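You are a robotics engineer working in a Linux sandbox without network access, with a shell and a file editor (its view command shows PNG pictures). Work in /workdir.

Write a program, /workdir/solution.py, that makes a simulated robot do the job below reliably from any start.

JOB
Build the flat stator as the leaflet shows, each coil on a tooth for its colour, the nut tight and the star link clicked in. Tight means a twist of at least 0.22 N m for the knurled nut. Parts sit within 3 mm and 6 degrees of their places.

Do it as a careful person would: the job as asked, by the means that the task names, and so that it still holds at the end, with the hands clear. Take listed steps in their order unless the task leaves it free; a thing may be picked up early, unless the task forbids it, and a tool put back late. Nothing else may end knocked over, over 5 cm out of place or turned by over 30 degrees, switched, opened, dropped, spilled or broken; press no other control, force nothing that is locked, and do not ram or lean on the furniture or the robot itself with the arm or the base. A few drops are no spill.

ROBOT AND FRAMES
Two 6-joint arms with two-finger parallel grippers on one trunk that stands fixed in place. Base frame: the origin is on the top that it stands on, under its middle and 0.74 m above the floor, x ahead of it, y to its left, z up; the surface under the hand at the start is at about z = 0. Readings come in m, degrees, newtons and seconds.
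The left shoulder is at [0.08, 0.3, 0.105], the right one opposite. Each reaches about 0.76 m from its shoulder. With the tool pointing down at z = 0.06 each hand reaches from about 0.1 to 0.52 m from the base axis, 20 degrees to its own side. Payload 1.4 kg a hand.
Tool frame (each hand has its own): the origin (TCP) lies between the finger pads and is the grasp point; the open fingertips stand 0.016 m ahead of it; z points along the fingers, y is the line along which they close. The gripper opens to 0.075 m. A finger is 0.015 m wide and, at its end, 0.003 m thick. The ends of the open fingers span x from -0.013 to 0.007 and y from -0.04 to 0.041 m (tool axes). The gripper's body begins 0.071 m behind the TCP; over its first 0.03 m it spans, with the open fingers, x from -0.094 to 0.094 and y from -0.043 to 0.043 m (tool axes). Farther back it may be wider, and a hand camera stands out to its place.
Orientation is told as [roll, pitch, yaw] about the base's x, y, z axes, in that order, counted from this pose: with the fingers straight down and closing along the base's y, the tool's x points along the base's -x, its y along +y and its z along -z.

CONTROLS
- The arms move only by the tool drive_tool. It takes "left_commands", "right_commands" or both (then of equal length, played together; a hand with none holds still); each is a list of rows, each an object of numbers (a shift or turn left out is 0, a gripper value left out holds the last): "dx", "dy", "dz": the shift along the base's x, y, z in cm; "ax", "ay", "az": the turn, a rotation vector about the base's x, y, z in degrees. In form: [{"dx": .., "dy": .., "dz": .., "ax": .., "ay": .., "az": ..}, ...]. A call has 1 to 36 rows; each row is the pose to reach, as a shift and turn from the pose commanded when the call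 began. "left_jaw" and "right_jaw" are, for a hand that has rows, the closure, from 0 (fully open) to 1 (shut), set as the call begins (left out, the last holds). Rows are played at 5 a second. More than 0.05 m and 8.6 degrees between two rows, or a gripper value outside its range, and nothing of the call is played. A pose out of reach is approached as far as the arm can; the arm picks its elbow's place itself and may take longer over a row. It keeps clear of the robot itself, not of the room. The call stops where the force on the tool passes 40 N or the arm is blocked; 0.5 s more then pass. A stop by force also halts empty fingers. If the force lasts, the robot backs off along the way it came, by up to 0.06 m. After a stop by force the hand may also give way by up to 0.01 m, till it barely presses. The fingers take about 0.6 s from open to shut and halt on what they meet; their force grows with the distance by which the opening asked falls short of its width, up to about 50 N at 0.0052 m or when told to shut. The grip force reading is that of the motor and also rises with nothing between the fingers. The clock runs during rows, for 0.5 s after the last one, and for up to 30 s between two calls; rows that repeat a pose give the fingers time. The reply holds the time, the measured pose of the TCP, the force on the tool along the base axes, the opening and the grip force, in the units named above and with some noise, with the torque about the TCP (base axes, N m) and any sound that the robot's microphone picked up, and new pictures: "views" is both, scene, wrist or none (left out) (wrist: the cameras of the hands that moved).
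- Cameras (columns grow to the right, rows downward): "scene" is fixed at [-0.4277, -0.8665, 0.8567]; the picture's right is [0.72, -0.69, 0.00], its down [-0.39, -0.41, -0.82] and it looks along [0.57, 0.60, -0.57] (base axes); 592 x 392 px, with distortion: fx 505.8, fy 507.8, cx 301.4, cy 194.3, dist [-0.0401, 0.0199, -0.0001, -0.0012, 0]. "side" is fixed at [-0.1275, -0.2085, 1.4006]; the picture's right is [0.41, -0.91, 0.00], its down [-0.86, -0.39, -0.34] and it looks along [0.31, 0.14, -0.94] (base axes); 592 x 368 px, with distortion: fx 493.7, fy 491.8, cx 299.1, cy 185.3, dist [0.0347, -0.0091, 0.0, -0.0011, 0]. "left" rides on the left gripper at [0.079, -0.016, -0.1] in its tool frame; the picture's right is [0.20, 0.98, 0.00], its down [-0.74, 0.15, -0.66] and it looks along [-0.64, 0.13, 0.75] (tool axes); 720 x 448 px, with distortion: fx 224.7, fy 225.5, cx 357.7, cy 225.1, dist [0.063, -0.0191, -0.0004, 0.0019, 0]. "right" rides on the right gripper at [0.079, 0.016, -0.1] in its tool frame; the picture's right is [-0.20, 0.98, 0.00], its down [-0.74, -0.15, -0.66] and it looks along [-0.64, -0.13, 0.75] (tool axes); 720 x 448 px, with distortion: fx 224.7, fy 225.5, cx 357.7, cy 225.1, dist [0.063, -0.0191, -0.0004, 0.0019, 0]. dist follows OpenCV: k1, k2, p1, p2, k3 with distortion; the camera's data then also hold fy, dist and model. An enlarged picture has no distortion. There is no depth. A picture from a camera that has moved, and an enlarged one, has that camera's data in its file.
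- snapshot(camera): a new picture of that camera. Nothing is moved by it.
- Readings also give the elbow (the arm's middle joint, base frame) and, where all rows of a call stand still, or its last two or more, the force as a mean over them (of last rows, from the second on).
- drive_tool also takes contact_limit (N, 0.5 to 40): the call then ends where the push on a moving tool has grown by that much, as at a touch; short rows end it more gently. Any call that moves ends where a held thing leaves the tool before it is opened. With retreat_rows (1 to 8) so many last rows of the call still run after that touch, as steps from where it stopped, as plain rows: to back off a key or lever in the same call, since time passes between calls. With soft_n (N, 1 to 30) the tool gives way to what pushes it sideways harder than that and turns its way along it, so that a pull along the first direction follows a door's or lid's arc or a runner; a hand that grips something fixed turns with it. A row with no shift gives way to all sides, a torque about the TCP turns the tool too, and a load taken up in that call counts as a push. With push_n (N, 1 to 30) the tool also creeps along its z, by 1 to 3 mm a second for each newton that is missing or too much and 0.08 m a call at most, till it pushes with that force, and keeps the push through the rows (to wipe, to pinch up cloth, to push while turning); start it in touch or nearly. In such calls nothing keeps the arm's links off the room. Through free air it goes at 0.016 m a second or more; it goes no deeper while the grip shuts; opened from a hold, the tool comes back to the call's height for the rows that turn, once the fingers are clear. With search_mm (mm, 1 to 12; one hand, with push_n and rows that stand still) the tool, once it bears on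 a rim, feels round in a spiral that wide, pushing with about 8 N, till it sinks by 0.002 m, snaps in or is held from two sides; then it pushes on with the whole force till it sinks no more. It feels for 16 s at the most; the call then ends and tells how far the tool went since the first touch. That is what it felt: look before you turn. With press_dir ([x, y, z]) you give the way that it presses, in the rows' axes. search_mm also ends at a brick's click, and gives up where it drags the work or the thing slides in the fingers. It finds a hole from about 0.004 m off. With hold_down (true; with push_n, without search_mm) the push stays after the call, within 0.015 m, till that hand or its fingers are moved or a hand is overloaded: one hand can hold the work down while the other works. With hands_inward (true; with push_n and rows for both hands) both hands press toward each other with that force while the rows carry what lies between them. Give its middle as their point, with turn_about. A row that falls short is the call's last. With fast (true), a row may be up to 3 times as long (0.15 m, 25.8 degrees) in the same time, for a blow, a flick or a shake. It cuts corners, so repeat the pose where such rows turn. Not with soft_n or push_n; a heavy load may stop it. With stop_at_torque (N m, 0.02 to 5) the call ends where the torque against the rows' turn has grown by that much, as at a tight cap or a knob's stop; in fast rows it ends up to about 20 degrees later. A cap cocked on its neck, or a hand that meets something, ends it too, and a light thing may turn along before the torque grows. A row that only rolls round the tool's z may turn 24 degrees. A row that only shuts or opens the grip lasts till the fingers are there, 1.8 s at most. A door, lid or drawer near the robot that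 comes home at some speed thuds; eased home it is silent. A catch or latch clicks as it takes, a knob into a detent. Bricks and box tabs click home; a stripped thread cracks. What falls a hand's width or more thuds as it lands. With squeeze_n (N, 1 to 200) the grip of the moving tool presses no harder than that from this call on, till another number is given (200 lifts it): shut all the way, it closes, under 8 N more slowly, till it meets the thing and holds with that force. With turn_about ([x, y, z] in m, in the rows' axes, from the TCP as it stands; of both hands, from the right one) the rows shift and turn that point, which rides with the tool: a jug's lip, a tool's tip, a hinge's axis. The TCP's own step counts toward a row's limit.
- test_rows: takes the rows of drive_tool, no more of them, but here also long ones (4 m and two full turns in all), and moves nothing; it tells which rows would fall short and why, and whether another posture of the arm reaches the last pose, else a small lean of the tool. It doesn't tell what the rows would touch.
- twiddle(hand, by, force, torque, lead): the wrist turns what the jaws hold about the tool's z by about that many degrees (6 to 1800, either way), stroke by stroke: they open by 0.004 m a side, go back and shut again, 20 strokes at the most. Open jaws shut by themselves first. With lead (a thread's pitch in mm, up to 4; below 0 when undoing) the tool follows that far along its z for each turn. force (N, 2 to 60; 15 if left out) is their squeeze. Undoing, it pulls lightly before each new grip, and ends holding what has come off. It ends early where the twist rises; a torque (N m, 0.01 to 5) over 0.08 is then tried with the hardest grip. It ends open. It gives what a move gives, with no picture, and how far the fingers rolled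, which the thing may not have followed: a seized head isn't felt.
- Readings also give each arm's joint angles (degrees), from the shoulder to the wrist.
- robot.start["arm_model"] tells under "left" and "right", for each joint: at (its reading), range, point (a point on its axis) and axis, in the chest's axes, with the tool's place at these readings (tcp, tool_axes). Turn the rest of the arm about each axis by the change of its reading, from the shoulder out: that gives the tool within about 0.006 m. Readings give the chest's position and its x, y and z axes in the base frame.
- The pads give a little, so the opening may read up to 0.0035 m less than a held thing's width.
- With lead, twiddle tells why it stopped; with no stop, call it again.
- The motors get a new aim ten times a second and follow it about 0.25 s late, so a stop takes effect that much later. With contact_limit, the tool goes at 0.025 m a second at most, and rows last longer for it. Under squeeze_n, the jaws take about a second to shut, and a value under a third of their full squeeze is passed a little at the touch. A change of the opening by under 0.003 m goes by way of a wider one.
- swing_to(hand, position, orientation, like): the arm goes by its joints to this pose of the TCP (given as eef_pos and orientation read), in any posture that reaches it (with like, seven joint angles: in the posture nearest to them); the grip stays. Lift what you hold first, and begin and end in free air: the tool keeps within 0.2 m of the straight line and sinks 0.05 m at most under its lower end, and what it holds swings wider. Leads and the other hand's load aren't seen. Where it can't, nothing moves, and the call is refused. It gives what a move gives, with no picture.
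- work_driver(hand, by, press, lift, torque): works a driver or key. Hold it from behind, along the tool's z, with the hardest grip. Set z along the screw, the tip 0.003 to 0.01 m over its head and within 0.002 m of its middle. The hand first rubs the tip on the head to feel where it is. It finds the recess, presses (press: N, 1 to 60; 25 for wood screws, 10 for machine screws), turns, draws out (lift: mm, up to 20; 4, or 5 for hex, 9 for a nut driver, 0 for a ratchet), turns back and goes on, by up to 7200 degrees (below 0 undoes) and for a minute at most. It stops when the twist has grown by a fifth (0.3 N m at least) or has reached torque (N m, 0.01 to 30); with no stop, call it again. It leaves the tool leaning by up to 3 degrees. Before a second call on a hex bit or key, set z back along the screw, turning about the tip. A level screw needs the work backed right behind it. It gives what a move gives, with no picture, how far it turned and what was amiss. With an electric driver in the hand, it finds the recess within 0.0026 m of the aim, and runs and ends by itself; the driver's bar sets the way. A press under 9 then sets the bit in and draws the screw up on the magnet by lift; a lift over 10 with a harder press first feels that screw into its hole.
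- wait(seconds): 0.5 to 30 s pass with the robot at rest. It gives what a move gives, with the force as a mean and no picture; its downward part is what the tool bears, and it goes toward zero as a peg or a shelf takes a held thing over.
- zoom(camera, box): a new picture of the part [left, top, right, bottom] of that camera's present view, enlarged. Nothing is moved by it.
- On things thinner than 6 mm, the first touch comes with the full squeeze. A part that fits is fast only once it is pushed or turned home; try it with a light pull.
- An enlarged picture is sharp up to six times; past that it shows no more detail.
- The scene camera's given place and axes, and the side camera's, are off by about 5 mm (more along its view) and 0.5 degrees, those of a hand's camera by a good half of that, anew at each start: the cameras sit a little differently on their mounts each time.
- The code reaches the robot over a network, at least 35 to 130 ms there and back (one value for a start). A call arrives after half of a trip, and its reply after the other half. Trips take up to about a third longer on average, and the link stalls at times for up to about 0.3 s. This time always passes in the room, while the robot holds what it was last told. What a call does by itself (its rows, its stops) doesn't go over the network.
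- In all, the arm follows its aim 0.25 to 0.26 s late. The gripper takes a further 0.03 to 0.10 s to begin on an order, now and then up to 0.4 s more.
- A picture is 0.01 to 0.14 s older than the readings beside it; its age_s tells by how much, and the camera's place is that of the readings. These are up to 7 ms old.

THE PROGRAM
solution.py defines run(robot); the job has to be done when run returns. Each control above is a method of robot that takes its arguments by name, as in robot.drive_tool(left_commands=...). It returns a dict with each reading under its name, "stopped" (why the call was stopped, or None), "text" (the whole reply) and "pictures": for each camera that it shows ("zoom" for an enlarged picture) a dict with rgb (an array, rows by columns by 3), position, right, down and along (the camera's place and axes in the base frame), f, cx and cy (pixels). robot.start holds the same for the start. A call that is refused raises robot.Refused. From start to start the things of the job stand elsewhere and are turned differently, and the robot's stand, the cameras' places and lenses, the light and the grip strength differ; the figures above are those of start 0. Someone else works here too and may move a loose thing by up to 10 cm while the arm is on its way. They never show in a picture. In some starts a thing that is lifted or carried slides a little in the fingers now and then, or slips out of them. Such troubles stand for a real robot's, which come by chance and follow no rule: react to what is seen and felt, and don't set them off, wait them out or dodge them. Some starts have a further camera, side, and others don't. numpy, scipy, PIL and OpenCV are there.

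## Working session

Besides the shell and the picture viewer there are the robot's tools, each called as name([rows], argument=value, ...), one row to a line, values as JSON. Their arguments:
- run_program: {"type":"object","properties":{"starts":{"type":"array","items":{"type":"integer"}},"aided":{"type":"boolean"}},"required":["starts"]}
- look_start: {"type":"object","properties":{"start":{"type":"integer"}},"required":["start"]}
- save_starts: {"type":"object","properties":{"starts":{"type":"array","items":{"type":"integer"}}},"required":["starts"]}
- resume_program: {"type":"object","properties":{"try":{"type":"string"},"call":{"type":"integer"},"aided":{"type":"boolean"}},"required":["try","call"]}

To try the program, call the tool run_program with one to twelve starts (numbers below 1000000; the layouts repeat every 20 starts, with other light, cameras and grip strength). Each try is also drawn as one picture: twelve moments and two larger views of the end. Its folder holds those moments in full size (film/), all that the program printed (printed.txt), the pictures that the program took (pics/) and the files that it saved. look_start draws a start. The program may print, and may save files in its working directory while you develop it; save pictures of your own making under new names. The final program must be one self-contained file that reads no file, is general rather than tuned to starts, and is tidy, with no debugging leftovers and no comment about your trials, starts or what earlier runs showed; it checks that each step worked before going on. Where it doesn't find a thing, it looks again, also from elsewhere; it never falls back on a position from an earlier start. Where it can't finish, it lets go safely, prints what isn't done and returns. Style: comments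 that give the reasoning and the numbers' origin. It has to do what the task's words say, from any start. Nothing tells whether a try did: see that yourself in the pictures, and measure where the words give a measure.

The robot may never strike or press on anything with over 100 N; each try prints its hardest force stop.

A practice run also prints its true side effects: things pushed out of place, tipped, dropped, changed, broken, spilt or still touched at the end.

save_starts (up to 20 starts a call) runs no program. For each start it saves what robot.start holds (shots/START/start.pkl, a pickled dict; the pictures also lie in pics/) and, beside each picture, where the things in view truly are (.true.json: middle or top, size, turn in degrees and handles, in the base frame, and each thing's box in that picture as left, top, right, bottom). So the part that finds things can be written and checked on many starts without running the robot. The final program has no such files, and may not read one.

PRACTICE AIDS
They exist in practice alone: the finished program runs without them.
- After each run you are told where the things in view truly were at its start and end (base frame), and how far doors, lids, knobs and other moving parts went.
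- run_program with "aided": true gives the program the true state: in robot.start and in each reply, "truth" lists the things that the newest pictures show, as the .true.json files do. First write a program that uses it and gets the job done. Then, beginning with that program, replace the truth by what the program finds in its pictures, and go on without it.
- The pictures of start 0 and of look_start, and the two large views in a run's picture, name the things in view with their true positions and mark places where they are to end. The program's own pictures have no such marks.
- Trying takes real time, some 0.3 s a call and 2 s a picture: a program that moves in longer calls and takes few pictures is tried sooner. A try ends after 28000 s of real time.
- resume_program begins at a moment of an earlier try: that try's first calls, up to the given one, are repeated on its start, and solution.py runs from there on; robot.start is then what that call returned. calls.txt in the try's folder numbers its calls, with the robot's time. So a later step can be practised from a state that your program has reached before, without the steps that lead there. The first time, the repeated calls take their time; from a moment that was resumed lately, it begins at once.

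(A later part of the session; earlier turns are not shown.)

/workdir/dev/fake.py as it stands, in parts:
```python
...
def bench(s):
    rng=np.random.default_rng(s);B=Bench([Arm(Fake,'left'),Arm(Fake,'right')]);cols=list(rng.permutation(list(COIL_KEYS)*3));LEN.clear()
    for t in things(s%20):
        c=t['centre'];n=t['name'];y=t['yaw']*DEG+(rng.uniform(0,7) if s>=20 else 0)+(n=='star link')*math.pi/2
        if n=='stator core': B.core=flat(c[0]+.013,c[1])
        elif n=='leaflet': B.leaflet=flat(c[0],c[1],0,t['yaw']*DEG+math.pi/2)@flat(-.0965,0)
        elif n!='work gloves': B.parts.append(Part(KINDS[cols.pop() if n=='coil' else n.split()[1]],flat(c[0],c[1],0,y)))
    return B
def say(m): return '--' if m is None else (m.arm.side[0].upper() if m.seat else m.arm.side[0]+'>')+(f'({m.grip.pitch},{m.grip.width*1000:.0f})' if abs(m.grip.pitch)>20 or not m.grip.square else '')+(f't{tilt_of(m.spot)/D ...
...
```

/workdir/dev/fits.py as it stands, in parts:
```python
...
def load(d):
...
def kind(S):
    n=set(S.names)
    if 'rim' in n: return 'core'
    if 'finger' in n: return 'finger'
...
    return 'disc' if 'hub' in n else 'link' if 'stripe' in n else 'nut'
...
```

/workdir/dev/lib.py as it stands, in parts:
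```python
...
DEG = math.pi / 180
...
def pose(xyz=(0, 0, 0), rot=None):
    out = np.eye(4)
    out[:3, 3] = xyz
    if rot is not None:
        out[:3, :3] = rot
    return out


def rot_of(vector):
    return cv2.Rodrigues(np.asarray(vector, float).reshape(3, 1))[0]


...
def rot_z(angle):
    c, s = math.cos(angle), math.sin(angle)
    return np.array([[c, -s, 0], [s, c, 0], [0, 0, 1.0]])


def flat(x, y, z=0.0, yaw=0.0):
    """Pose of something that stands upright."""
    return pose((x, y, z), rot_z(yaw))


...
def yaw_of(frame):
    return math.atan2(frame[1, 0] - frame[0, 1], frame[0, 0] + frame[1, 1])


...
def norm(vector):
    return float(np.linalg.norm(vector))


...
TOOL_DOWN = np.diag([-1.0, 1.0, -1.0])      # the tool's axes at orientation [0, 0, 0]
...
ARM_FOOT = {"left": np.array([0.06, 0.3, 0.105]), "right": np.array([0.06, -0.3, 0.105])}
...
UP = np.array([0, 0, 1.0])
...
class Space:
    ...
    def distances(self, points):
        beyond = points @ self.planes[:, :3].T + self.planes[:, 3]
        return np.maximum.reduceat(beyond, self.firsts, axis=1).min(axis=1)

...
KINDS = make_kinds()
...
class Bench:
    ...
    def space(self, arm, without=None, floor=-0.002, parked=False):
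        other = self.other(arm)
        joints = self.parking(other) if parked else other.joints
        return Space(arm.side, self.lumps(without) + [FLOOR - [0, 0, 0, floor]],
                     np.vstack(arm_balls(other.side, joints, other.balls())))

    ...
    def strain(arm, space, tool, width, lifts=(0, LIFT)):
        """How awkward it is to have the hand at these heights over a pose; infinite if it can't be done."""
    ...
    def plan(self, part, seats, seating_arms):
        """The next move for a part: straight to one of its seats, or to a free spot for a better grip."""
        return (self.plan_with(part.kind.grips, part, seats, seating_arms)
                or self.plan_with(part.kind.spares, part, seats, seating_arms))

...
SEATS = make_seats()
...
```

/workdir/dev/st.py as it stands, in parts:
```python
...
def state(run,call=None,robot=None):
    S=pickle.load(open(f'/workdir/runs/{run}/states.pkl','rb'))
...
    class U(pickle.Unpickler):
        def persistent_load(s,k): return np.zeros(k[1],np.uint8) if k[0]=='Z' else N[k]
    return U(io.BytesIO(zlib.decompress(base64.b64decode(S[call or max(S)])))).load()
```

```bash
cd /workdir/runs; tail -n 22 022_start112/trace.txt | cut -c1-150; cd ../dev; cat fits.py; python3 - <<'E'
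import pickle
C=pickle.load(open('/workdir/runs/022_start112/log.pkl','rb'));F=pickle.load(open('/workdir/runs/022_start112/fits.pkl','rb'))
for f in F[-14:]: print(f[0],f[1],round(f[3],2),f[4])
print([(i,c[0][:4]) for i,c in enumerate(C)][-40:])
E
```

```text
127  line [ 1.2  0.2 24.9  0.3 -0.1  0.1] [ 3.9 -2.6  0.2]
130  line [ 1.1  1.1 26.6 -0.3 -0.1  0.1] [ 4.2 -3.3  0.3]
133  line [ 1.1  1.2 26.6 -0.3 -0.1  0. ] [ 4.  -2.8  0.7]
136  line [-0.1 -0.8 28.6 -0.3  0.2 -0. ] [-3.7  2.8 -1.1]
139  line [-0.4 -0.  27.4 -0.2  0.2 -0.1] [ 1.5 -0.1 -0.4]
140  enter [ 0.1  0.9 16.3 -0.1  0.2  0. ] [ 3.2 -2.3  1.2]
141  home [-0.2 -0.   0.3 -0.1  0.2  0. ] [ 2.1 -0.8  5.2]
145  seated [-0.5 -0.1  0.9  0.   0.  -0.1]
145 cal 13 0.80 [375.2  -1.3] [ 1.4  0.6 -0.1  0.2  0.5 -7. ] [ 0.7  0.6 -0.5 -1.1  2.6 -0.6]
145 STATE
149 pick red coil left -45 18.06 [-6.3 -1.1  3.2 -0.   0.8  0. ]
151 pick red coil left -45 18.06 [ 0.   0.5 -0.3 -0.1  0.8  0.1]
153 pick red coil left -45 18.06 [ 0.  -0.1 -0.  -0.1  0.8  0. ]
155 NOTE barred [127.8 292. ] left 26.22
155 SETBACK the next part is out of sight or out of reach
155 SETBACK the next part is out of sight or out of reach
155 SETBACK the next part is out of sight or out of reach
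155 SETBACK the next part is out of sight or out of reach
155 SETBACK the next part is out of sight or out of reach
155 SETBACK the next part is out of sight or out of reach
155 SETBACK the next part is out of sight or out of reach
155 SETBACK the next part is out of sight or out of reach
"""fits.py RUN [list | call numbers...] : draw the fits of a try"""
from util import *;import lib
CORE=lib.core_shape()
def load(d):
    R=loadrun(d);F=pickle.load(open(d+'/fits.pkl','rb'));out=[]
    for i,sv,P,share,found,bl in F:
        j=i
        while R[j-1][4] is None: j-=1
        
        if not isinstance(sv,str): S=lib.Shape(1);vars(S).update(sv);sv=kind(S)
        S=CORE if sv=='core' else lib.fingertip_shape(.075) if sv=='finger' else lib.KINDS[sv].shape;out.append(dict(i=i,shape=S,pose=P,share=share,found=found,bl=bl,file=R[j-1][4],side=R[j-1][1]['camera'],last=R[j-1][3],kind=sv))
    return out
def kind(S):
    n=set(S.names)
    if 'rim' in n: return 'core'
    if 'finger' in n: return 'finger'
    if 'flange' in n: return min(lib.COIL_KEYS,key=lambda c:lib.norm(S.rows[0,12:15]-lib.COIL_KEYS[c][:3]))
    return 'disc' if 'hub' in n else 'link' if 'stripe' in n else 'nut'
if __name__=='__main__':
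    F=load(glob.glob('/workdir/runs/'+sys.argv[1])[0])
    if len(sys.argv)==2: print(' '.join(f"{f['i']}:{f['kind'][:3]}{f['share']:.2f}/{f['found']}" for f in F))
    else:
        ims=[]
        for i in map(int,sys.argv[2:]):
            G=[f for f in F if f['i']==i];im=draw(lib.Picture(loadpic(G[0]['file'])),[(f['shape'],f['pose'],f['bl']) for f in G])
            cv2.putText(im,f"{i} "+' '.join(f"{f['kind']} {f['share']:.2f}" for f in G),(5,22),0,.8,(255,255,255),2);ims.append(im)
        n=len(ims);mont(ims,'/workdir/dev/m.png',2 if n in(2,4) else min(n,3),720 if n<3 else 600 if n==4 else 480)
127 red 0.97 148
129 core 0.95 267
130 red 0.97 149
132 core 0.95 267
133 red 0.98 150
135 core 0.97 263
136 red 0.99 152
138 core 0.97 271
139 red 0.99 152
144 core 0.94 298
145 red 1.0 105
149 red 1.0 131
151 red 1.0 131
153 red 1.0 131
[(117, 'zoom'), (118, 'zoom'), (119, 'driv'), (120, 'zoom'), (121, 'zoom'), (122, 'driv'), (123, 'zoom'), (124, 'zoom'), (125, 'driv'), (126, 'zoom'), (127, 'zoom'), (128, 'driv'), (129, 'zoom'), (130, 'zoom'), (131, 'driv'), (132, 'zoom'), (133, 'zoom'), (134, 'driv'), (135, 'zoom'), (136, 'zoom'), (137, 'driv'), (138, 'zoom'), (139, 'zoom'), (140, 'driv'), (141, 'driv'), (142, 'driv'), (143, 'driv'), (144, 'zoom'), (145, 'zoom'), (146, 'driv'), (147, 'test'), (148, 'driv'), (149, 'zoom'), (150, 'driv'), (151, 'zoom'), (152, 'driv'), (153, 'zoom'), (154, 'driv'), (155, 'test'), (156, 'driv')]
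```

```bash
cd /workdir/dev; cat st.py; cat plan1.py | head -60; python3 - <<'E'
import pickle
C=pickle.load(open('/workdir/runs/022_start112/log.pkl','rb'))
for i in (147,155): print(C[i][2]['text'][:900], len(C[i][1]['left_commands']))
print(C[154][2]['text'][:900])
E
grep -h "fall short" -r /workdir/runs/02[01]*/calls.txt | head -3
```

```text
from util import *;import lib;from lib import *;import io,zlib,base64
def state(run,call=None,robot=None):
    S=pickle.load(open(f'/workdir/runs/{run}/states.pkl','rb'))
    N={k:v for k,v in vars(lib).items() if isinstance(v,type)};N.update({('K',k):v for k,v in KINDS.items()});N.update({('S',k,i):s for k,v in SEATS.items() for i,s in enumerate(v)});N['robot']=robot;N['Refused']=OSError
    class U(pickle.Unpickler):
        def persistent_load(s,k): return np.zeros(k[1],np.uint8) if k[0]=='Z' else N[k]
    return U(io.BytesIO(zlib.decompress(base64.b64decode(S[call or max(S)])))).load()
from fake import *
B=bench(8);p=min(B.parts,key=lambda p:norm(p.pose[:2,3]-[.15,-.26]));t=time.time();o=[]
for yaw in range(0,360,20):
    p.pose=flat(.14,-.26,0,yaw*DEG);o.append(say(B.plan(p,SEATS['blue'],B.arms)))
print(*o,round(time.time()-t))
rng=np.random.default_rng(1)
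for k,rots in (('red',[rot_of([0,90*DEG,0]),rot_of([0,-90*DEG,0]),rot_of([90*DEG,0,0])@rot_z(20*DEG)]),('link',[rot_of([0,90*DEG,0]),rot_of([90*DEG,0,0]),rot_of([180*DEG,0,0])])):
  for R in rots:
    o=[];t=time.time()
    for s in range(8):
        B=bench(s);p=[p for p in B.parts if p.kind is KINDS[k]][0]
        p.pose=flat(*p.pose[:2,3],-(p.kind.corners@R[2]).min(),rng.uniform(0,7))@pose(rot=R);w=[]
        for _ in range(4):
            m=B.plan(p,SEATS[k],B.arms);w.append(do(B,p,m) if m else '--')
            if not m or m.seat: break
        o.append(','.join(w))
    print(k,*o,round(time.time()-t))
every row is in reach 24
left hand would fall short: row 1 (row 1: the arm would meet the robot's body; short by 0.01 m and 0.0 degrees; another posture of the arm reaches the last pose) 2
t: 170.3
left_eef_pos: [0.1332, 0.3042, 0.0534]
left_orientation: [-6.3, 43.8, 43.3]
left_force: [1.5, 1.7, -0.4]
left_ft_torque: [0.01, 0.03, -0.01]
left_width: 0.0461
left_gripper_force: 0.0
left_joint angles: [-35.1, 10.2, 0.0, 135.4, 77.2, 78.1, 6.0]
left_elbow: [0.1148, 0.3383, 0.3651]
left hand out of reach, approached as far as the arm can: row 1 (row 1: the arm would meet the robot's body; short by 0.006 m and 0.0 degrees)
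right_eef_pos: [0.2172, -0.478, 0.1412]
right_orientation: [2.4, 1.0, -51.4]
right_force: [-0.2, -0.5, -0.4]
right_ft_torque: [0.01, -0.04, -0.04]
right_width: 0.039
right_gripper_force: 0.1
right_joint angles: [-50.4, 2.9, 0.0, 98.1, 80.0, 87.6, 1.0]
right_elbow: [0.08, -0.3265, 0.3676]
left joints allow a turn about the tool's z of: [0.0, 0.0]
chest position: [0.0001, 0.0001, 0.105]
chest axes: [[1.0, 0.0, 0.0], [0.0, 1.0, 0.0], [0.0, 0.0, 1.0]]
```

```bash
cd /workdir/runs/022_start112; ls film | head -20; ls pics | tail -4
```

```text
00_0s.png
01_11s.png
02_31s.png
03_44s.png
04_56s.png
05_75s.png
06_86s.png
07_107s.png
08_120s.png
09_134s.png
10_158s.png
11_175s.png
176_zoom.json
176_zoom.png
178_zoom.json
178_zoom.png
```

View /workdir/runs/022_start112/film/11_175s.png

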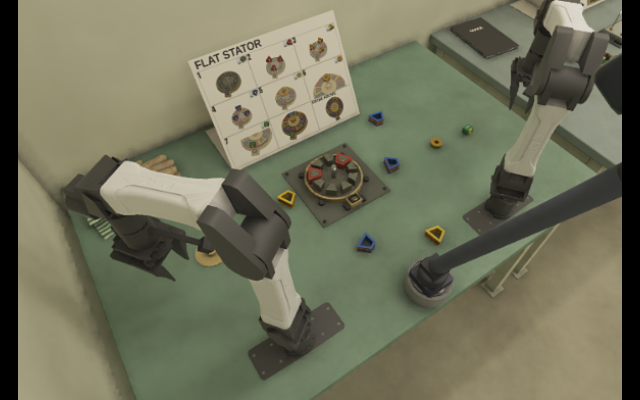

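View /workdir/runs/022_start112/pics/178_zoom.png

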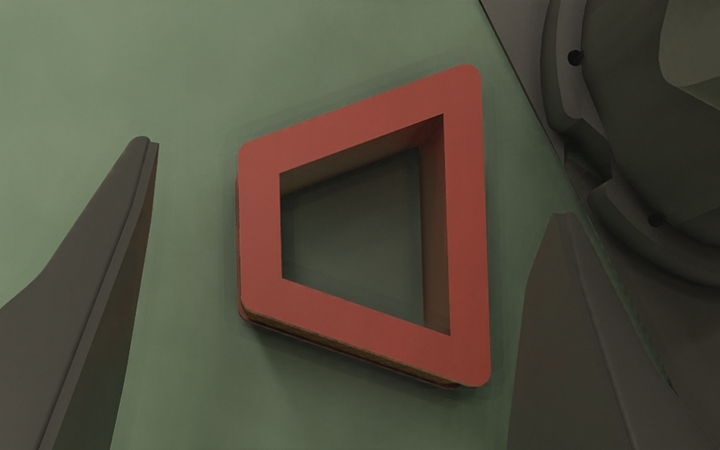

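```bash
cd /workdir/dev; cat fake.py; cat > near.py <<'E'
from st import *
J=state('022_start112');B=J.bench;arm=B.arms[0];B.parts=[]
sp=B.space(arm,None,parked=True)
for r in (.06,.07,.08,.09):
    print('r',r,' cols: inward tilt 0..60; cell: count of feasible side tilts (-45..45)')
    for roll in range(-120,121,30):
        row=[]
        for tilt in range(0,61,10):
            ok=[]
            for side in range(-45,46,15):
                R=rot_of([0,tilt*DEG,0])@rot_of([side*DEG,0,0])@rot_z(roll*DEG)@TOOL_DOWN
                T=pose(np.array([.06+r,.3,.0125])-R@[-.003,0,.016],R)
                if B.strain(arm,sp,T,.005)<math.inf: ok.append(side)
            row.append(f'{ok[0]:3}..{ok[-1]:3}' if ok else '    -   ')
        print(f'{roll:5}',*row)
E
python3 near.py
```

```text
from util import *;from lib import *;from layouts import things
import time
class Fake:
    start=pickle.load(open('../shots/0/start.pkl','rb'))
def put(arm,q): arm.angles=q;arm.reading=forward(arm.side,q)
LEN=[]
def trav(s,stops): LEN.append(len(stops));put(s,stops[-1])
Arm.travel=trav
def bench(s):
    rng=np.random.default_rng(s);B=Bench([Arm(Fake,'left'),Arm(Fake,'right')]);cols=list(rng.permutation(list(COIL_KEYS)*3));LEN.clear()
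    for t in things(s%20):
        c=t['centre'];n=t['name'];y=t['yaw']*DEG+(rng.uniform(0,7) if s>=20 else 0)+(n=='star link')*math.pi/2
        if n=='stator core': B.core=flat(c[0]+.013,c[1])
        elif n=='leaflet': B.leaflet=flat(c[0],c[1],0,t['yaw']*DEG+math.pi/2)@flat(-.0965,0)
        elif n!='work gloves': B.parts.append(Part(KINDS[cols.pop() if n=='coil' else n.split()[1]],flat(c[0],c[1],0,y)))
    return B
def say(m): return '--' if m is None else (m.arm.side[0].upper() if m.seat else m.arm.side[0]+'>')+(f'({m.grip.pitch},{m.grip.width*1000:.0f})' if abs(m.grip.pitch)>20 or not m.grip.square else '')+(f't{tilt_of(m.spot)/DEG:.0f}:' if m.spot is not None and tilt_of(m.spot)>.01 else '')+f'{m.cost:.0f}'
def do(B,p,m):
    a=m.arm;F=B.core@m.seat.pose if m.seat else m.spot;r=''
    try:
        a.width=m.grip.width+.012;B.reach(a,hovering(p.pose,m.grip));a.width=m.grip.width;a.load=p;a.held=m.grip.held
        B.reach(a,raised(F@inv(a.held),m.seat.entry+.012 if m.seat else LIFT))
    except Setback as e: r=f' FAIL {e} {p.pose[:2,3]} {a.load is not None}'
    p.pose=level(F,50*DEG);a.load=None;return say(m)+r
r 0.06  cols: inward tilt 0..60; cell: count of feasible side tilts (-45..45)
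 -120     -        -        -        -        -        -        -   
  -90     -        -        -        -        -        -        -   
  -60     -        -        -        -    -15..  0   0.. 15     -   
  -30     -        -        -        -    -30..-15 -15..  0     -   
    0     -        -        -        -     30.. 30     -        -   
   30     -        -        -      0..  0 -15.. 30   0.. 15     -   
   60     -        -        -        -      0.. 15 -15..  0     -   
   90     -        -        -        -        -        -        -   
  120     -        -        -        -        -        -        -   
r 0.07  cols: inward tilt 0..60; cell: count of feasible side tilts (-45..45)
 -120     -        -        -        -        -        -        -   
  -90     -        -        -      0..  0  15.. 30     -        -   
  -60     -        -        -    -30.. 30 -15.. 30  15.. 15     -   
  -30     -        -        -    -45..-30 -30..-15 -15..  0     -   
    0     -        -     45.. 45  45.. 45  30.. 30     -        -   
   30     -        -        -    -15.. 45 -30.. 30   0.. 15     -   
   60     -        -        -    -30.. 30 -30.. 15 -15..-15     -   
   90     -        -        -      0..  0 -30..-15     -        -   
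  120     -        -        -        -        -        -        -   
r 0.08  cols: inward tilt 0..60; cell: count of feasible side tilts (-45..45)
 -120     -        -        -     45.. 45     -        -        -   
  -90     -        -    -15.. 45   0.. 30  15.. 30     -        -   
  -60     -        -    -30.. 15 -30.. 30 -15.. 30     -        -   
  -30     -    -45..-45 -45..-45 -45..-15 -30..  0   0..  0     -   
    0     -     45.. 45  45.. 45  30.. 45  15.. 30     -        -   
   30     -     45.. 45   0.. 45 -15.. 45 -30.. 30   0..  0     -   
   60     -        -    -45.. 30 -30.. 30 -30.. 15     -        -   
   90     -        -    -45.. 15 -30..  0 -30..-15     -        -   
  120     -        -        -    -45..-45     -        -        -   
r 0.09  cols: inward tilt 0..60; cell: count of feasible side tilts (-45..45)
 -120     -        -     15.. 30  30.. 30     -        -        -   
  -90     -     45.. 45 -15.. 45 -15.. 30  30.. 30     -        -   
  -60     -    -30..-30 -30.. 30 -30.. 30 -15.. 30     -        -   
  -30 -45..-45 -45..-45 -45..-30 -45..  0 -30.. 15     -        -   
    0  45.. 45  45.. 45  45.. 45  15.. 45  15.. 30   0..  0     -   
   30  45.. 45  15.. 45 -15.. 45 -30.. 45 -30.. 30     -        -   
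   60     -    -45.. 30 -45.. 30 -30.. 30 -30.. 15     -        -   
   90     -    -45..-45 -45.. 15 -30.. 15 -30..-30     -        -   
  120     -        -    -30..-15 -30..-30     -        -        -   
```

```bash
cd /workdir/dev; sed -i 's/p.pose=level(F,50\*DEG)/p.pose=flat(*F[:3,3],yaw_of(F)) if m.seat else flat(*F[:2,3],0,yaw_of(F)) if tilt_of(F)<50*DEG else F/' fake.py; cat > plan2.py <<'E'
from fake import *
rng=np.random.default_rng(5);n=0;bad=[];hard=[];t=time.time()
while n<1000:
    s=int(rng.integers(20));B=bench(s);i=int(rng.integers(12));p=B.parts[i];a=rng.uniform(0,7);d=rng.uniform(.04,.1)
    p.pose=flat(d*math.cos(a),d*math.sin(a))@p.pose
    free=B.space(B.arms[0],p,floor=-1).distances(p.pose[None,:3,3]+UP*.003)[0]-p.kind.radius
    if free<.005 or p.pose[0,3]<-.04 or p.pose[1,3]<B.core[1,3]-.58: continue
    n+=1;r=min(norm(p.pose[:2,3]-f[:2]) for f in ARM_FOOT.values())
    if .16<r<.47 and .13<p.pose[0,3]<B.core[0,3]+.08: continue
    k=next(k for k in KINDS if KINDS[k] is p.kind);m=B.plan(p,SEATS[k],B.arms)
    if m is None or m.cost>18: print(n,s,i,k,(p.pose[:2,3]*1000).round(),round(yaw_of(p.pose)/DEG),'r',round(r*1000),'free',round(free*1000),say(m),flush=True)
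print('done',time.time()-t)
E
nohup python3 plan2.py > plan2.out 2>&1 &
cd ../runs; awk '/test drop knurled/{f=1} f' 022_start110/trace.txt | cut -c1-110 | head -50; python3 ../dev/why.py 022_start110 0 2>/dev/null | tail -12
```

```text
400 NOTE test drop knurled nut [263.2  20.8  98.3]
400 SETBACK test drop
401 SETBACK the knurled nut has slipped out of the fingers
405 found knurled nut [227.   -5.9   0. ] 0.00
409 pick knurled nut left 0 13.00 [-0.  -2.9  2.6 -0.4 -0.5 -0. ]
411 pick knurled nut left 0 13.00 [-0.   0.3  0.1 -0.1 -0.2  0. ]
413  down [-0.5 -0.1  1.8 -0.1  0.5  0.1] [-0.8 -0.2  0.8]
414  shut 33.20 [-2.4  4.4  1.8]
415  held 33.00 [0. 0. 0. 0. 0. 0.]
419  set 0.00 [-0.1 -1.3 -0.9 -0.2  0.5 -0.2] [-0.1  0.9  0.7]
424 pick knurled nut left 0 0.00 [ 1.4  1.8 -3.3 -0.1 -0.4  0. ]
426  down [-0.8  1.5  0.6  0.4  0.  -0. ] [-0.2 -0.3  1.7]
427  shut 33.20 [-2.4  1.5 -0.9]
429  SLID [-2.9  0.  -0.4  0.  -1.2 -0. ]
429  held 33.20 [-2.9  0.  -0.4  0.  -1.2 -0. ]
432  line [ 3.1  3.5 21.8  3.9 -0.9 -0. ] [-2.8  2.6 -2.4]
435  line [ 1.3  2.  10.6 -3.2  0.2  0. ] [ 3.5 -1.9 -0.1]
438  line [-0.8 -1.3 12.7 -2.1 -0.  -0. ] [-3.9  3.2 -2.5]
441  line [-1.  -0.4 12.4 -1.1 -0.1  0. ] [-2.9  2.  -2.6]
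445  started [ 0.8 -0.5  2.4 -0.8 -0.2 -0. ] [-0.9  1.6 -1.8]
446 STATE
454  stroke -2.51 True 229.39 0.05 0.07 33.40
463  stroke -2.76 True 229.70 0.06 0.03 32.30
472  stroke -2.67 True 229.89 0.05 0.08 32.60
481  stroke -2.67 True 229.69 0.03 0.06 32.90
490  stroke -2.84 True 229.39 0.04 0.06 32.70
499  stroke -2.82 True 229.39 0.07 0.07 32.30
508  stroke -2.64 True 229.69 0.05 0.05 33.10
517  stroke -3.02 True 229.48 0.02 0.04 33.00
526  stroke -2.76 True 229.39 0.00 0.04 32.50
535  stroke -2.74 True 229.69 0.02 0.02 33.10
544  stroke -3.03 True 229.49 0.00 0.10 32.50
553  stroke -2.62 True 229.40 0.01 0.02 32.60
562  stroke -2.74 True 229.38 0.06 0.03 33.00
571  stroke -2.77 True 229.49 0.01 0.06 32.10
572 SETBACK the nut won't come tight
581  stroke -2.79 True 229.49 0.00 0.07 32.70
590  stroke -2.82 True 229.49 0.07 0.09 32.60
599  stroke -2.97 True 229.39 0.02 0.04 32.30
608  stroke -3.14 True 229.38 0.06 0.06 32.80
617  stroke -2.82 True 229.38 0.06 0.06 32.80
626  stroke -2.88 True 229.19 0.06 0.02 32.20
635  stroke -3.08 True 229.48 0.04 0.06 33.00
644  stroke -2.79 True 229.59 0.07 0.00 32.20
653  stroke -3.09 True 229.48 0.02 0.04 33.00
662  stroke -2.70 True 229.49 0.03 0.05 32.70
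671  stroke -2.61 True 229.39 0.03 0.02 32.20
680  stroke -2.96 True 229.48 0.03 0.05 33.00
689  stroke -3.15 True 229.29 0.03 0.05 32.50
698  stroke -2.70 True 229.48 0.01 0.10 32.50
400 NOTE test drop knurled nut [263.2  20.8  98.3]
400 SETBACK test drop
401 SETBACK the knurled nut has slipped out of the fingers
429  SLID [-2.9  0.  -0.4  0.  -1.2 -0. ]
572 SETBACK the nut won't come tight
699 SETBACK the nut won't come tight
831 SETBACK the nut won't come tight
958 SETBACK the nut won't come tight
1090 SETBACK the nut won't come tight
1217 SETBACK the nut won't come tight
1344 SETBACK the nut won't come tight
1476 SETBACK the nut won't come tight
```

```bash
cd /workdir/dev; python3 fits.py 022_start110 424 441 445 450; grep -n "def nut_shape" -A22 ../src/c_shapes.py; grep -n "^NUT\|^DISC\|^LINK" ../src/c_shapes.py
```

```text
206:def nut_shape():
207-    """Brass mirrors what is round it, so only its knurled outline can be relied on."""
208-    n, shape = NUT, Shape(1.5, roughness=0.8)
209-    shape.loop(circle(n.radius, 110), n.height, far=BRASSIER)
210-    shape.loop(circle(n.radius, 110), n.foot, foot=BRASSIER)
211-    shape.solid(circle(n.radius - 0.3, 12), 0.5, n.height - 0.5)
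212-    return shape
213-
214-
215-def link_shape():
216-    k, shape = LINK, Shape(1.0)
217-    body = trapezium(-k.half_x, k.half_x, k.half_y, k.half_y)
218-    shape.loop(body, k.height, far=GREENER, trim=1.5)
219-    shape.loop(body, k.plug, foot=GREENER, trim=1.5)
220-    shape.corners(body - np.sign(body) * 0.3, k.plug + 1.5, k.height - 1.5, GREENER)
221-    shape.double((k.plug + k.height) / 2)
222-    shape.spacing = 0.5
223-    plug = trapezium(-k.plug_x, k.plug_x, k.plug_half_near, k.plug_half_far)
224-    shape.loop(plug, 0, under=DARKER, trim=1)
225-    shape.solid(plug, 0.3, k.plug)
226-    mark = at_height(trapezium(k.mark_near, k.mark_far, k.mark_half, k.mark_half), k.mark_top)
227-    front, drop = np.array([-1.0, 0, 0]), UP * (k.mark_top - k.mark_foot)
228-    for a, b in zip(mark, mark[1:]):
138:DISC = SimpleNamespace(radius=38.0, thickness=2.98, hub=14.07, hub_top=12.02, height=15.0, hole=6.56)
139:NUT = SimpleNamespace(foot=3.59, radius=16.83, height=14.0, hole=6.14)
140:LINK = SimpleNamespace(half_x=9.97, half_y=13.0, height=23.36,
  File "/workdir/dev/fits.py", line 25, in <module>
    G=[f for f in F if f['i']==i];im=draw(lib.Picture(loadpic(G[0]['file'])),[(f['shape'],f['pose'],f['bl']) for f in G])
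                                                              ~^^^
IndexError: list index out of range
```

View /workdir/dev/m.png

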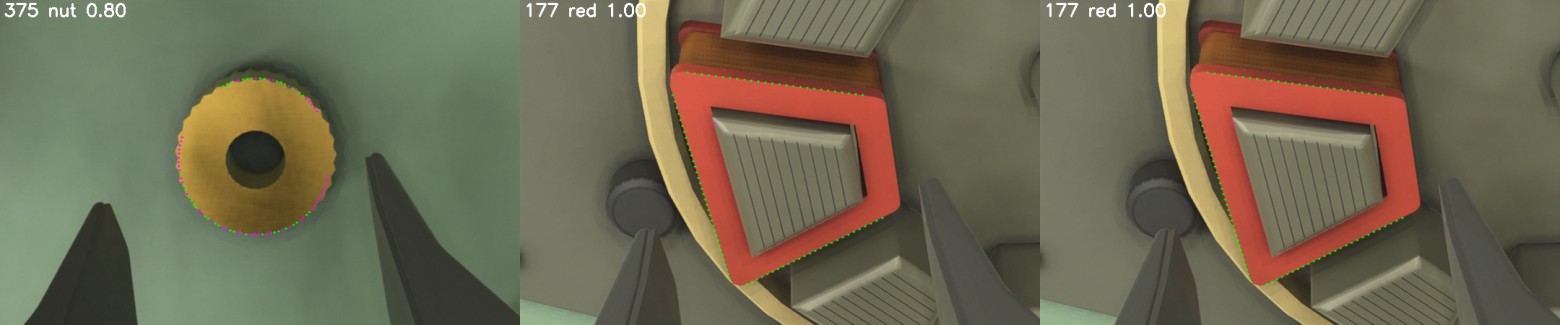

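```bash
cd /workdir/dev; python3 fits.py 022_start110 | tr ' ' '\n' | grep nut | head -18 | tr '\n' ' '; python3 fits.py 022_start110 399 405 411 429 441 445
```

```text
45:nut0.98/94 390:nut0.98/94 392:nut0.96/92 397:nut1.00/74 405:nut0.99/100 409:nut0.99/98 411:nut0.96/94 417:nut0.95/70 424:nut0.99/96 429:nut0.99/76 432:nut0.78/62 435:nut0.90/69 438:nut0.94/72 441:nut0.88/68 445:nut0.99/76 449:nut0.91/91 458:nut0.93/92 467:nut0.88/88 Traceback (most recent call last):
  File "/workdir/dev/fits.py", line 25, in <module>
    G=[f for f in F if f['i']==i];im=draw(lib.Picture(loadpic(G[0]['file'])),[(f['shape'],f['pose'],f['bl']) for f in G])
                                                              ~^^^
IndexError: list index out of range
```

View /workdir/dev/m.png

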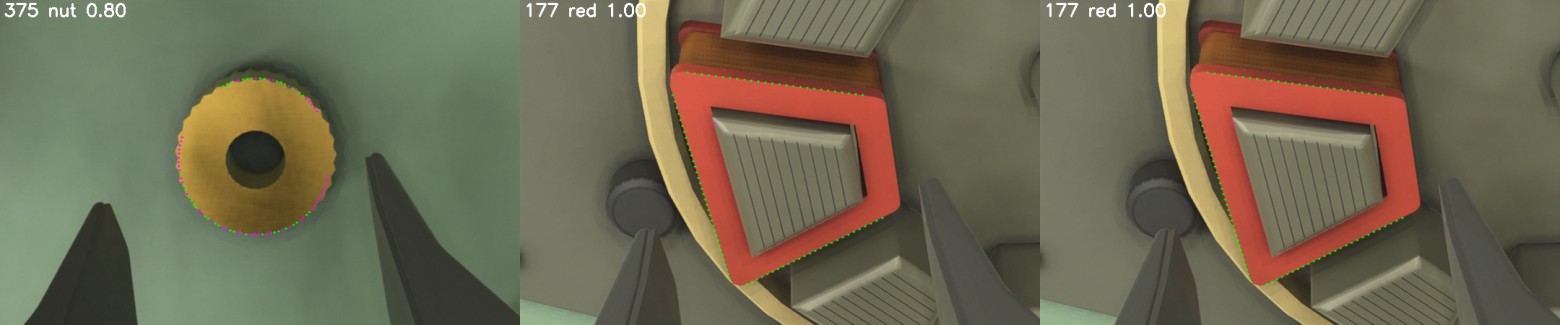

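```bash
cd /workdir/dev; python3 fits.py 022_start110 392 397 405 411 429 441
```

```text
(no output)
```

View /workdir/dev/m.png

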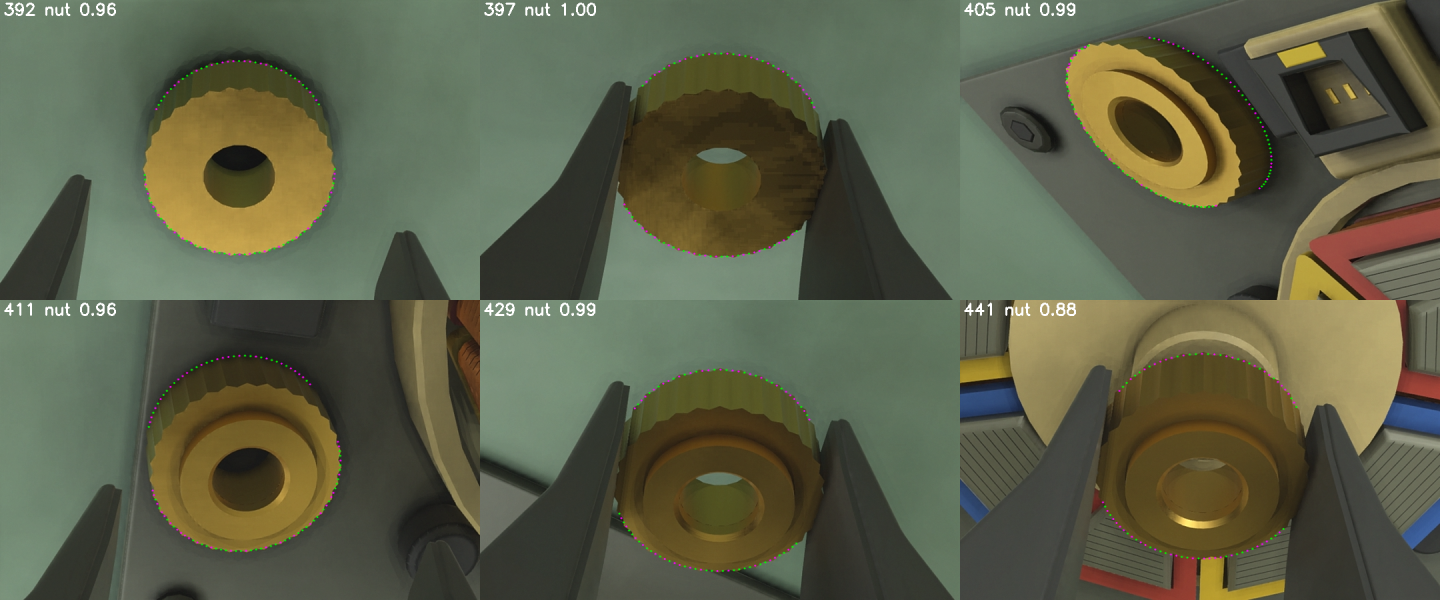

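```bash
cd /workdir/runs; for s in 111 106 109 113; do echo == $s; awk '/test drop star/{f=1} f' 022_start$s/trace.txt | grep -v REFUSED | uniq | cut -c1-100 | head -30; done; cat ../dev/plan2.out
```

```text
== 111
681 NOTE test drop star link [ 254.9 -286.4   66.3]
681 SETBACK test drop
682 SETBACK the star link has slipped out of the fingers
686 found star link [ 317.6 -269.9   14.5] 93.02
690 pick star link right 30 18.25 [-2.5  0.2  8.8 -1.9 -2.5 -0. ]
692 pick star link right 30 18.25 [-0.3  0.2  0.6 -0.5 -1.3  0.2]
694 pick star link right 30 18.25 [-0.2  1.  -0.3  0.  -0.2  0.1]
697  down [-2.9 -1.   0.3  0.2 -0.8  0.3] [0.3 0.  1.8]
698  shut 0.20 [ 2.8 -1.1  2.9]
698 SETBACK the fingers missed the star link
704 pick star link right 30 13.25 [  5.5  10.    0.8   1.9   0.4 -11. ]
706 pick star link right 30 13.25 [ 0.8 -0.9  0.7 -0.1  0.5 -0.3]
708 pick star link right 30 13.25 [ 0.1 -0.1 -0.6  0.2  0.2 -0.1]
711  down [-2.7 -1.5  0.5 -0.2 -0.8  0.4] [0.7 0.  1.5]
712  shut 0.00 [-3.3  1.8 -0.1]
712 SETBACK the fingers missed the star link
718 pick star link right 30 15.25 [-1.5  0.7 -1.  -0.9 -1.8  0.2]
720 pick star link right 30 15.25 [-0.3 -0.3  0.  -0.3 -0.2 -0.1]
722 pick star link right 30 15.25 [-0.1  0.2 -0.  -0.3  0.2  0.1]
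725  down [-3.1 -0.7  0.4  0.2 -0.8  0.1] [-2.4  0.4  0. ]
726  shut 0.00 [ 3.1 -0.8  2.1]
726 SETBACK the fingers missed the star link
732 pick star link right 30 10.25 [ 4.9  8.7  0.5  1.2  0.7 -1.3]
734 pick star link right 30 10.25 [ 0.5  0.8  0.4  0.3  0.5 -0. ]
736 pick star link right 30 10.25 [-0.  -0.2  0.3  0.   0.3  0. ]
739  down [-2.8 -1.9  0.7  0.  -0.6  0.4] [-0.7 -0.4  0.9]
740  shut 0.00 [ 0.6 -1.   0.7]
740 SETBACK the fingers missed the star link
746 pick star link right 30 10.25 [ 0.3 -0.4  1.3  0.4  1.6 -0.4]
748 pick star link right 30 10.25 [ 0.3 -0.9 -0.3 -0.1  0.6 -0.2]
== 106
701 NOTE test drop star link [219.8   8.6  97.8]
701 SETBACK test drop
702 SETBACK the star link has slipped out of the fingers
706 SETBACK row 1 steps farther than a row can; nothing moved
709 found star link [177.3  19.9  10.1] 89.85
733 pick star link right -45 13.06 [-2.6  2.6  3.2  0.7 -0.8 -0.2]
735 pick star link right -45 13.06 [-0.4 -0.1 -0.2 -0.  -0.   0.1]
737 pick star link right -45 13.06 [-0.1  0.1 -0.  -0.   0.   0. ]
739  down [ 1.1 -0.9  1.6 -0.4  0.   1.2] [-0.3  0.3  2.8]
740  shut 24.90 [ 0.4  1.  -0.2]
741  held 24.90 [0. 0. 0. 0. 0. 0.]
745  set 0.00 [ 3.2  0.2  3.7  0.2 -0.2 -0.4] [ 4.8 -3.   4.4]
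752 pick star link left 0 0.00 [ 6.5  2.4  1.8 -0.5  0.2  0.5]
754 pick star link left 0 0.00 [-0.5 -0.1  0.4 -0.5  0.2  0. ]
756  down [-1.6  2.  -0.8 -0.   0.2  1.5] [ 0.7 -0.1  0.8]
757  shut 19.10 [-1.6  3.6 -0.6]
759  held 19.10 [ 0.7  0.3 -1.9 -0.1  0.3  0.5]
762  line [-1.1  2.2 17.4  0.  -0.2  2.2] [-0.4 -0.4  0.9]
765  line [ 0.   0.3  8.1 -0.2 -0.2  1.8] [0.1 0.1 1.2]
768  line [ 0.3  1.4  7.   0.1 -0.1  0.7] [0.1 0.5 0.2]
771  line [ 0.1  0.7  8.  -0.2  0.   0.3] [ 0.4 -0.8 -0.4]
772  enter [-0.7 -1.  -0.5 -0.6 -0.1  0.1] [ 0.2 -0.8  4.5]
773  push [-0.6 -1.  -1.4 -0.8 -0.4  0. ] [ 2.  -4.2 18.1] snap
776 STATE
777 SETBACK row 1 steps farther than a row can; nothing moved
778 SETBACK row 1 steps farther than a row can; nothing moved
779 SETBACK row 1 steps farther than a row can; nothing moved
780 SETBACK row 1 steps farther than a row can; nothing moved
781 SETBACK row 1 steps farther than a row can; nothing moved
782 SETBACK row 1 steps farther than a row can; nothing moved
== 109
619 NOTE test drop star link [ 279.8 -106.3  106.9]
619 SETBACK test drop
620 SETBACK the star link has slipped out of the fingers
624 SETBACK row 1 steps farther than a row can; nothing moved
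635 found star link [ 126.8 -150.2   -0. ] 0.00
651 pick star link right 0 0.00 [-0.4  0.1  0.6 -0.2  0.4 -0.3]
653  down [-0.3  0.2  0.5  0.   0.2  1.1] [1.  0.5 1.4]
654  shut 25.30 [0.1 2.3 1. ]
656  held 25.30 [-0.  -0.3 -0.5 -0.2  0.3  0.5]
659  line [ 2.2  0.7 18.1  0.2 -0.3  1. ] [-2.9 -2.  -1.2]
662  line [-0.4 -1.1 11.3 -0.1 -0.1  0.8] [-0.1  0.7  0.5]
665  line [-0.1 -0.6 10.4 -0.1 -0.1  0.5] [0.7 0.3 0.7]
666  enter [ 0.7 -0.7  1.3 -0.1 -0.3  0.4] [0.3 0.1 1.7]
667  push [ 0.8 -0.4 -1.1 -0.  -0.3  0.5] [ 3.3  2.1 16.7] snap
670 STATE
== 113
663 NOTE test drop star link [ 301.5 -142.9   82.9]
663 SETBACK test drop
664 SETBACK the star link has slipped out of the fingers
666 SETBACK row 1 steps farther than a row can; nothing moved
669 found star link [ 326.6 -214.9    0. ] 0.00
693 pick star link right 0 0.00 [-0.6  0.7 -1.2 -0.7 -0.   0.9]
695  down [-1.3 -0.7 -0.1 -0.   0.2  0.4] [-1.9 -0.9  0.3]
696  shut 19.10 [-0.9 -0.1 -0.3]
698  held 19.10 [-0.1 -0.4 -0.9  0.5  0.3 -0.4]
701  line [ 0.2  0.2 17.8 -0.  -0.1  1.1] [1.3 1.9 0.9]
704  line [ 0.5  0.5 10.6  0.1 -0.3  1. ] [-0.2 -0.4  1.3]
705  enter [ 0.5  0.5  1.1  0.1 -0.3  0.9] [ 0.1 -0.4  1.5]
706  push [ 0.9  0.3 -1.   0.3 -0.6  0.8] [-0.6  3.2 16.3] snap
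709 STATE
301 18 0 red [161. 301.] -109 r 101 free 27 l>(-15,6)20
370 9 5 yellow [ 157. -299.] 3 r 97 free 23 r>(-15,6)20
458 14 10 nut [ 120. -385.] -10 r 104 free 7 r>(30,34)22
498 1 11 link [ 593. -195.] -171 r 543 free 11 r>(30,20)24
718 4 3 yellow [ 676. -456.] 81 r 636 free 35 r>(-45,34)19
731 2 1 red [ 136. -315.] 83 r 78 free 7 r>(-7,6)27
842 19 1 red [ 688. -415.] 83 r 638 free 23 r>(-45,34)19
965 2 3 red [ 130. -357.] -20 r 91 free 6 r>(-15,6)21
done 71.6752142906189
```

```bash
cd /workdir/dev; python3 - <<'E'
import pickle,numpy as np
for s,i in ((113,666),(106,777)):
    C=pickle.load(open(f'/workdir/runs/022_start{s}/log.pkl','rb'))
    k=next(k for k in C[i][1] if 'commands' in k);side=k.split('_')[0]
    print(s,k,[{a:round(b,1) for a,b in r.items()} for r in C[i][1][k][:2]])
    j=max(j for j in range(i) if C[j][0]=='drive_tool' and k in C[j][1] and 'refused' not in C[j][2])
    print(j,C[j][2]['text'][:700]); print({a:round(b,1) for a,b in C[j][1][k][-1].items()})
    j=max(j for j in range(i) if C[j][0]=='drive_tool' and 'refused' not in C[j][2]);print(j,C[j][2][side+'_eef_pos'],C[j][2][side+'_joint angles'])
E
python3 fits.py 022_start111 694 704 722 736
```

```text
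113 right_commands [{'dx': -0.7, 'dy': -0.3, 'dz': 2.0, 'ax': 2.7, 'ay': -4.4, 'az': 7.1}, {'dx': -1.3, 'dy': -0.8, 'dz': 3.9, 'ax': 4.8, 'ay': -9.0, 'az': 13.2}]
665 t: 907.2
left_eef_pos: [0.2974, 0.313, 0.1399]
left_orientation: [0.6, -0.3, 4.4]
left_force: [0.0, 0.0, -0.3]
left_mean force: [-0.67, 0.17, -0.13]
left_ft_torque: [0.01, -0.01, 0.01]
left_width: 0.0389
left_gripper_force: 0.1
left_joint angles: [-3.0, 1.8, 0.0, 99.3, 78.5, 90.6, 1.4]
left_elbow: [0.0899, 0.3015, 0.3691]
right_eef_pos: [0.292, -0.1498, 0.0898]
right_orientation: [0.9, 3.2, 12.6]
right_force: [-0.5, -1.3, -1.2]
right_mean force: [-0.93, -0.26, -1.24]
right_ft_torque: [0.0, 0.02, 0.01]
right_width: 0.0081
right_gripper_force: 0.1
right_joint angles: [29.3, 13.1, 0.0, 98.6, 71.1, 88.3, 16.7]
right_elbow: [0.1313, -0.2601, 0.3613]
right joints allow a turn about the tool's z of
{'dx': 0.0, 'dy': 0.0, 'dz': 0.0, 'ax': 0.0, 'ay': 0.0, 'az': 0.0}
665 [0.292, -0.1498, 0.0898] [29.3, 13.1, 0.0, 98.6, 71.1, 88.3, 16.7]
106 left_commands [{'dx': 1.9, 'dy': 2.0, 'dz': 0.1, 'ax': 0.2, 'ay': -0.3, 'az': 8.7}, {'dx': 3.7, 'dy': 4.1, 'dz': 0.5, 'ax': 0.3, 'ay': -0.3, 'az': 16.0}]
776 t: 1050.7
left_eef_pos: [0.2286, 0.0585, 0.0769]
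left_orientation: [-0.8, 0.6, -87.6]
left_force: [-1.0, -0.1, -1.6]
left_ft_torque: [-0.01, 0.0, -0.03]
left_width: 0.0251
left_gripper_force: 0.1
left_joint angles: [58.9, 14.9, 0.0, 98.7, 67.3, 89.6, -28.6]
left_elbow: [0.1049, 0.2239, 0.3618]
right_eef_pos: [0.2295, -0.4823, 0.1431]
right_orientation: [2.6, -2.4, -49.7]
right_force: [0.3, 0.0, -1.0]
right_ft_torque: [-0.01, -0.06, -0.01]
right_width: 0.0369
right_gripper_force: 0.0
right_joint angles: [-48.8, 2.3, 0.0, 97.8, 77.4, 87.5, 0.8]
right_elbow: [0.0785, -0.3217, 0.3667]
left joints allow a turn about the tool's z of: [90.0, -150.0]
chest position: [0.0, 0.0, 0.1051]
chest axes: [[
{'dx': -0.0, 'dy': 0.0, 'dz': 3.5, 'ax': -0.0, 'ay': 0.0, 'az': 0.0}
776 [0.2286, 0.0585, 0.0769] [58.9, 14.9, 0.0, 98.7, 67.3, 89.6, -28.6]
```

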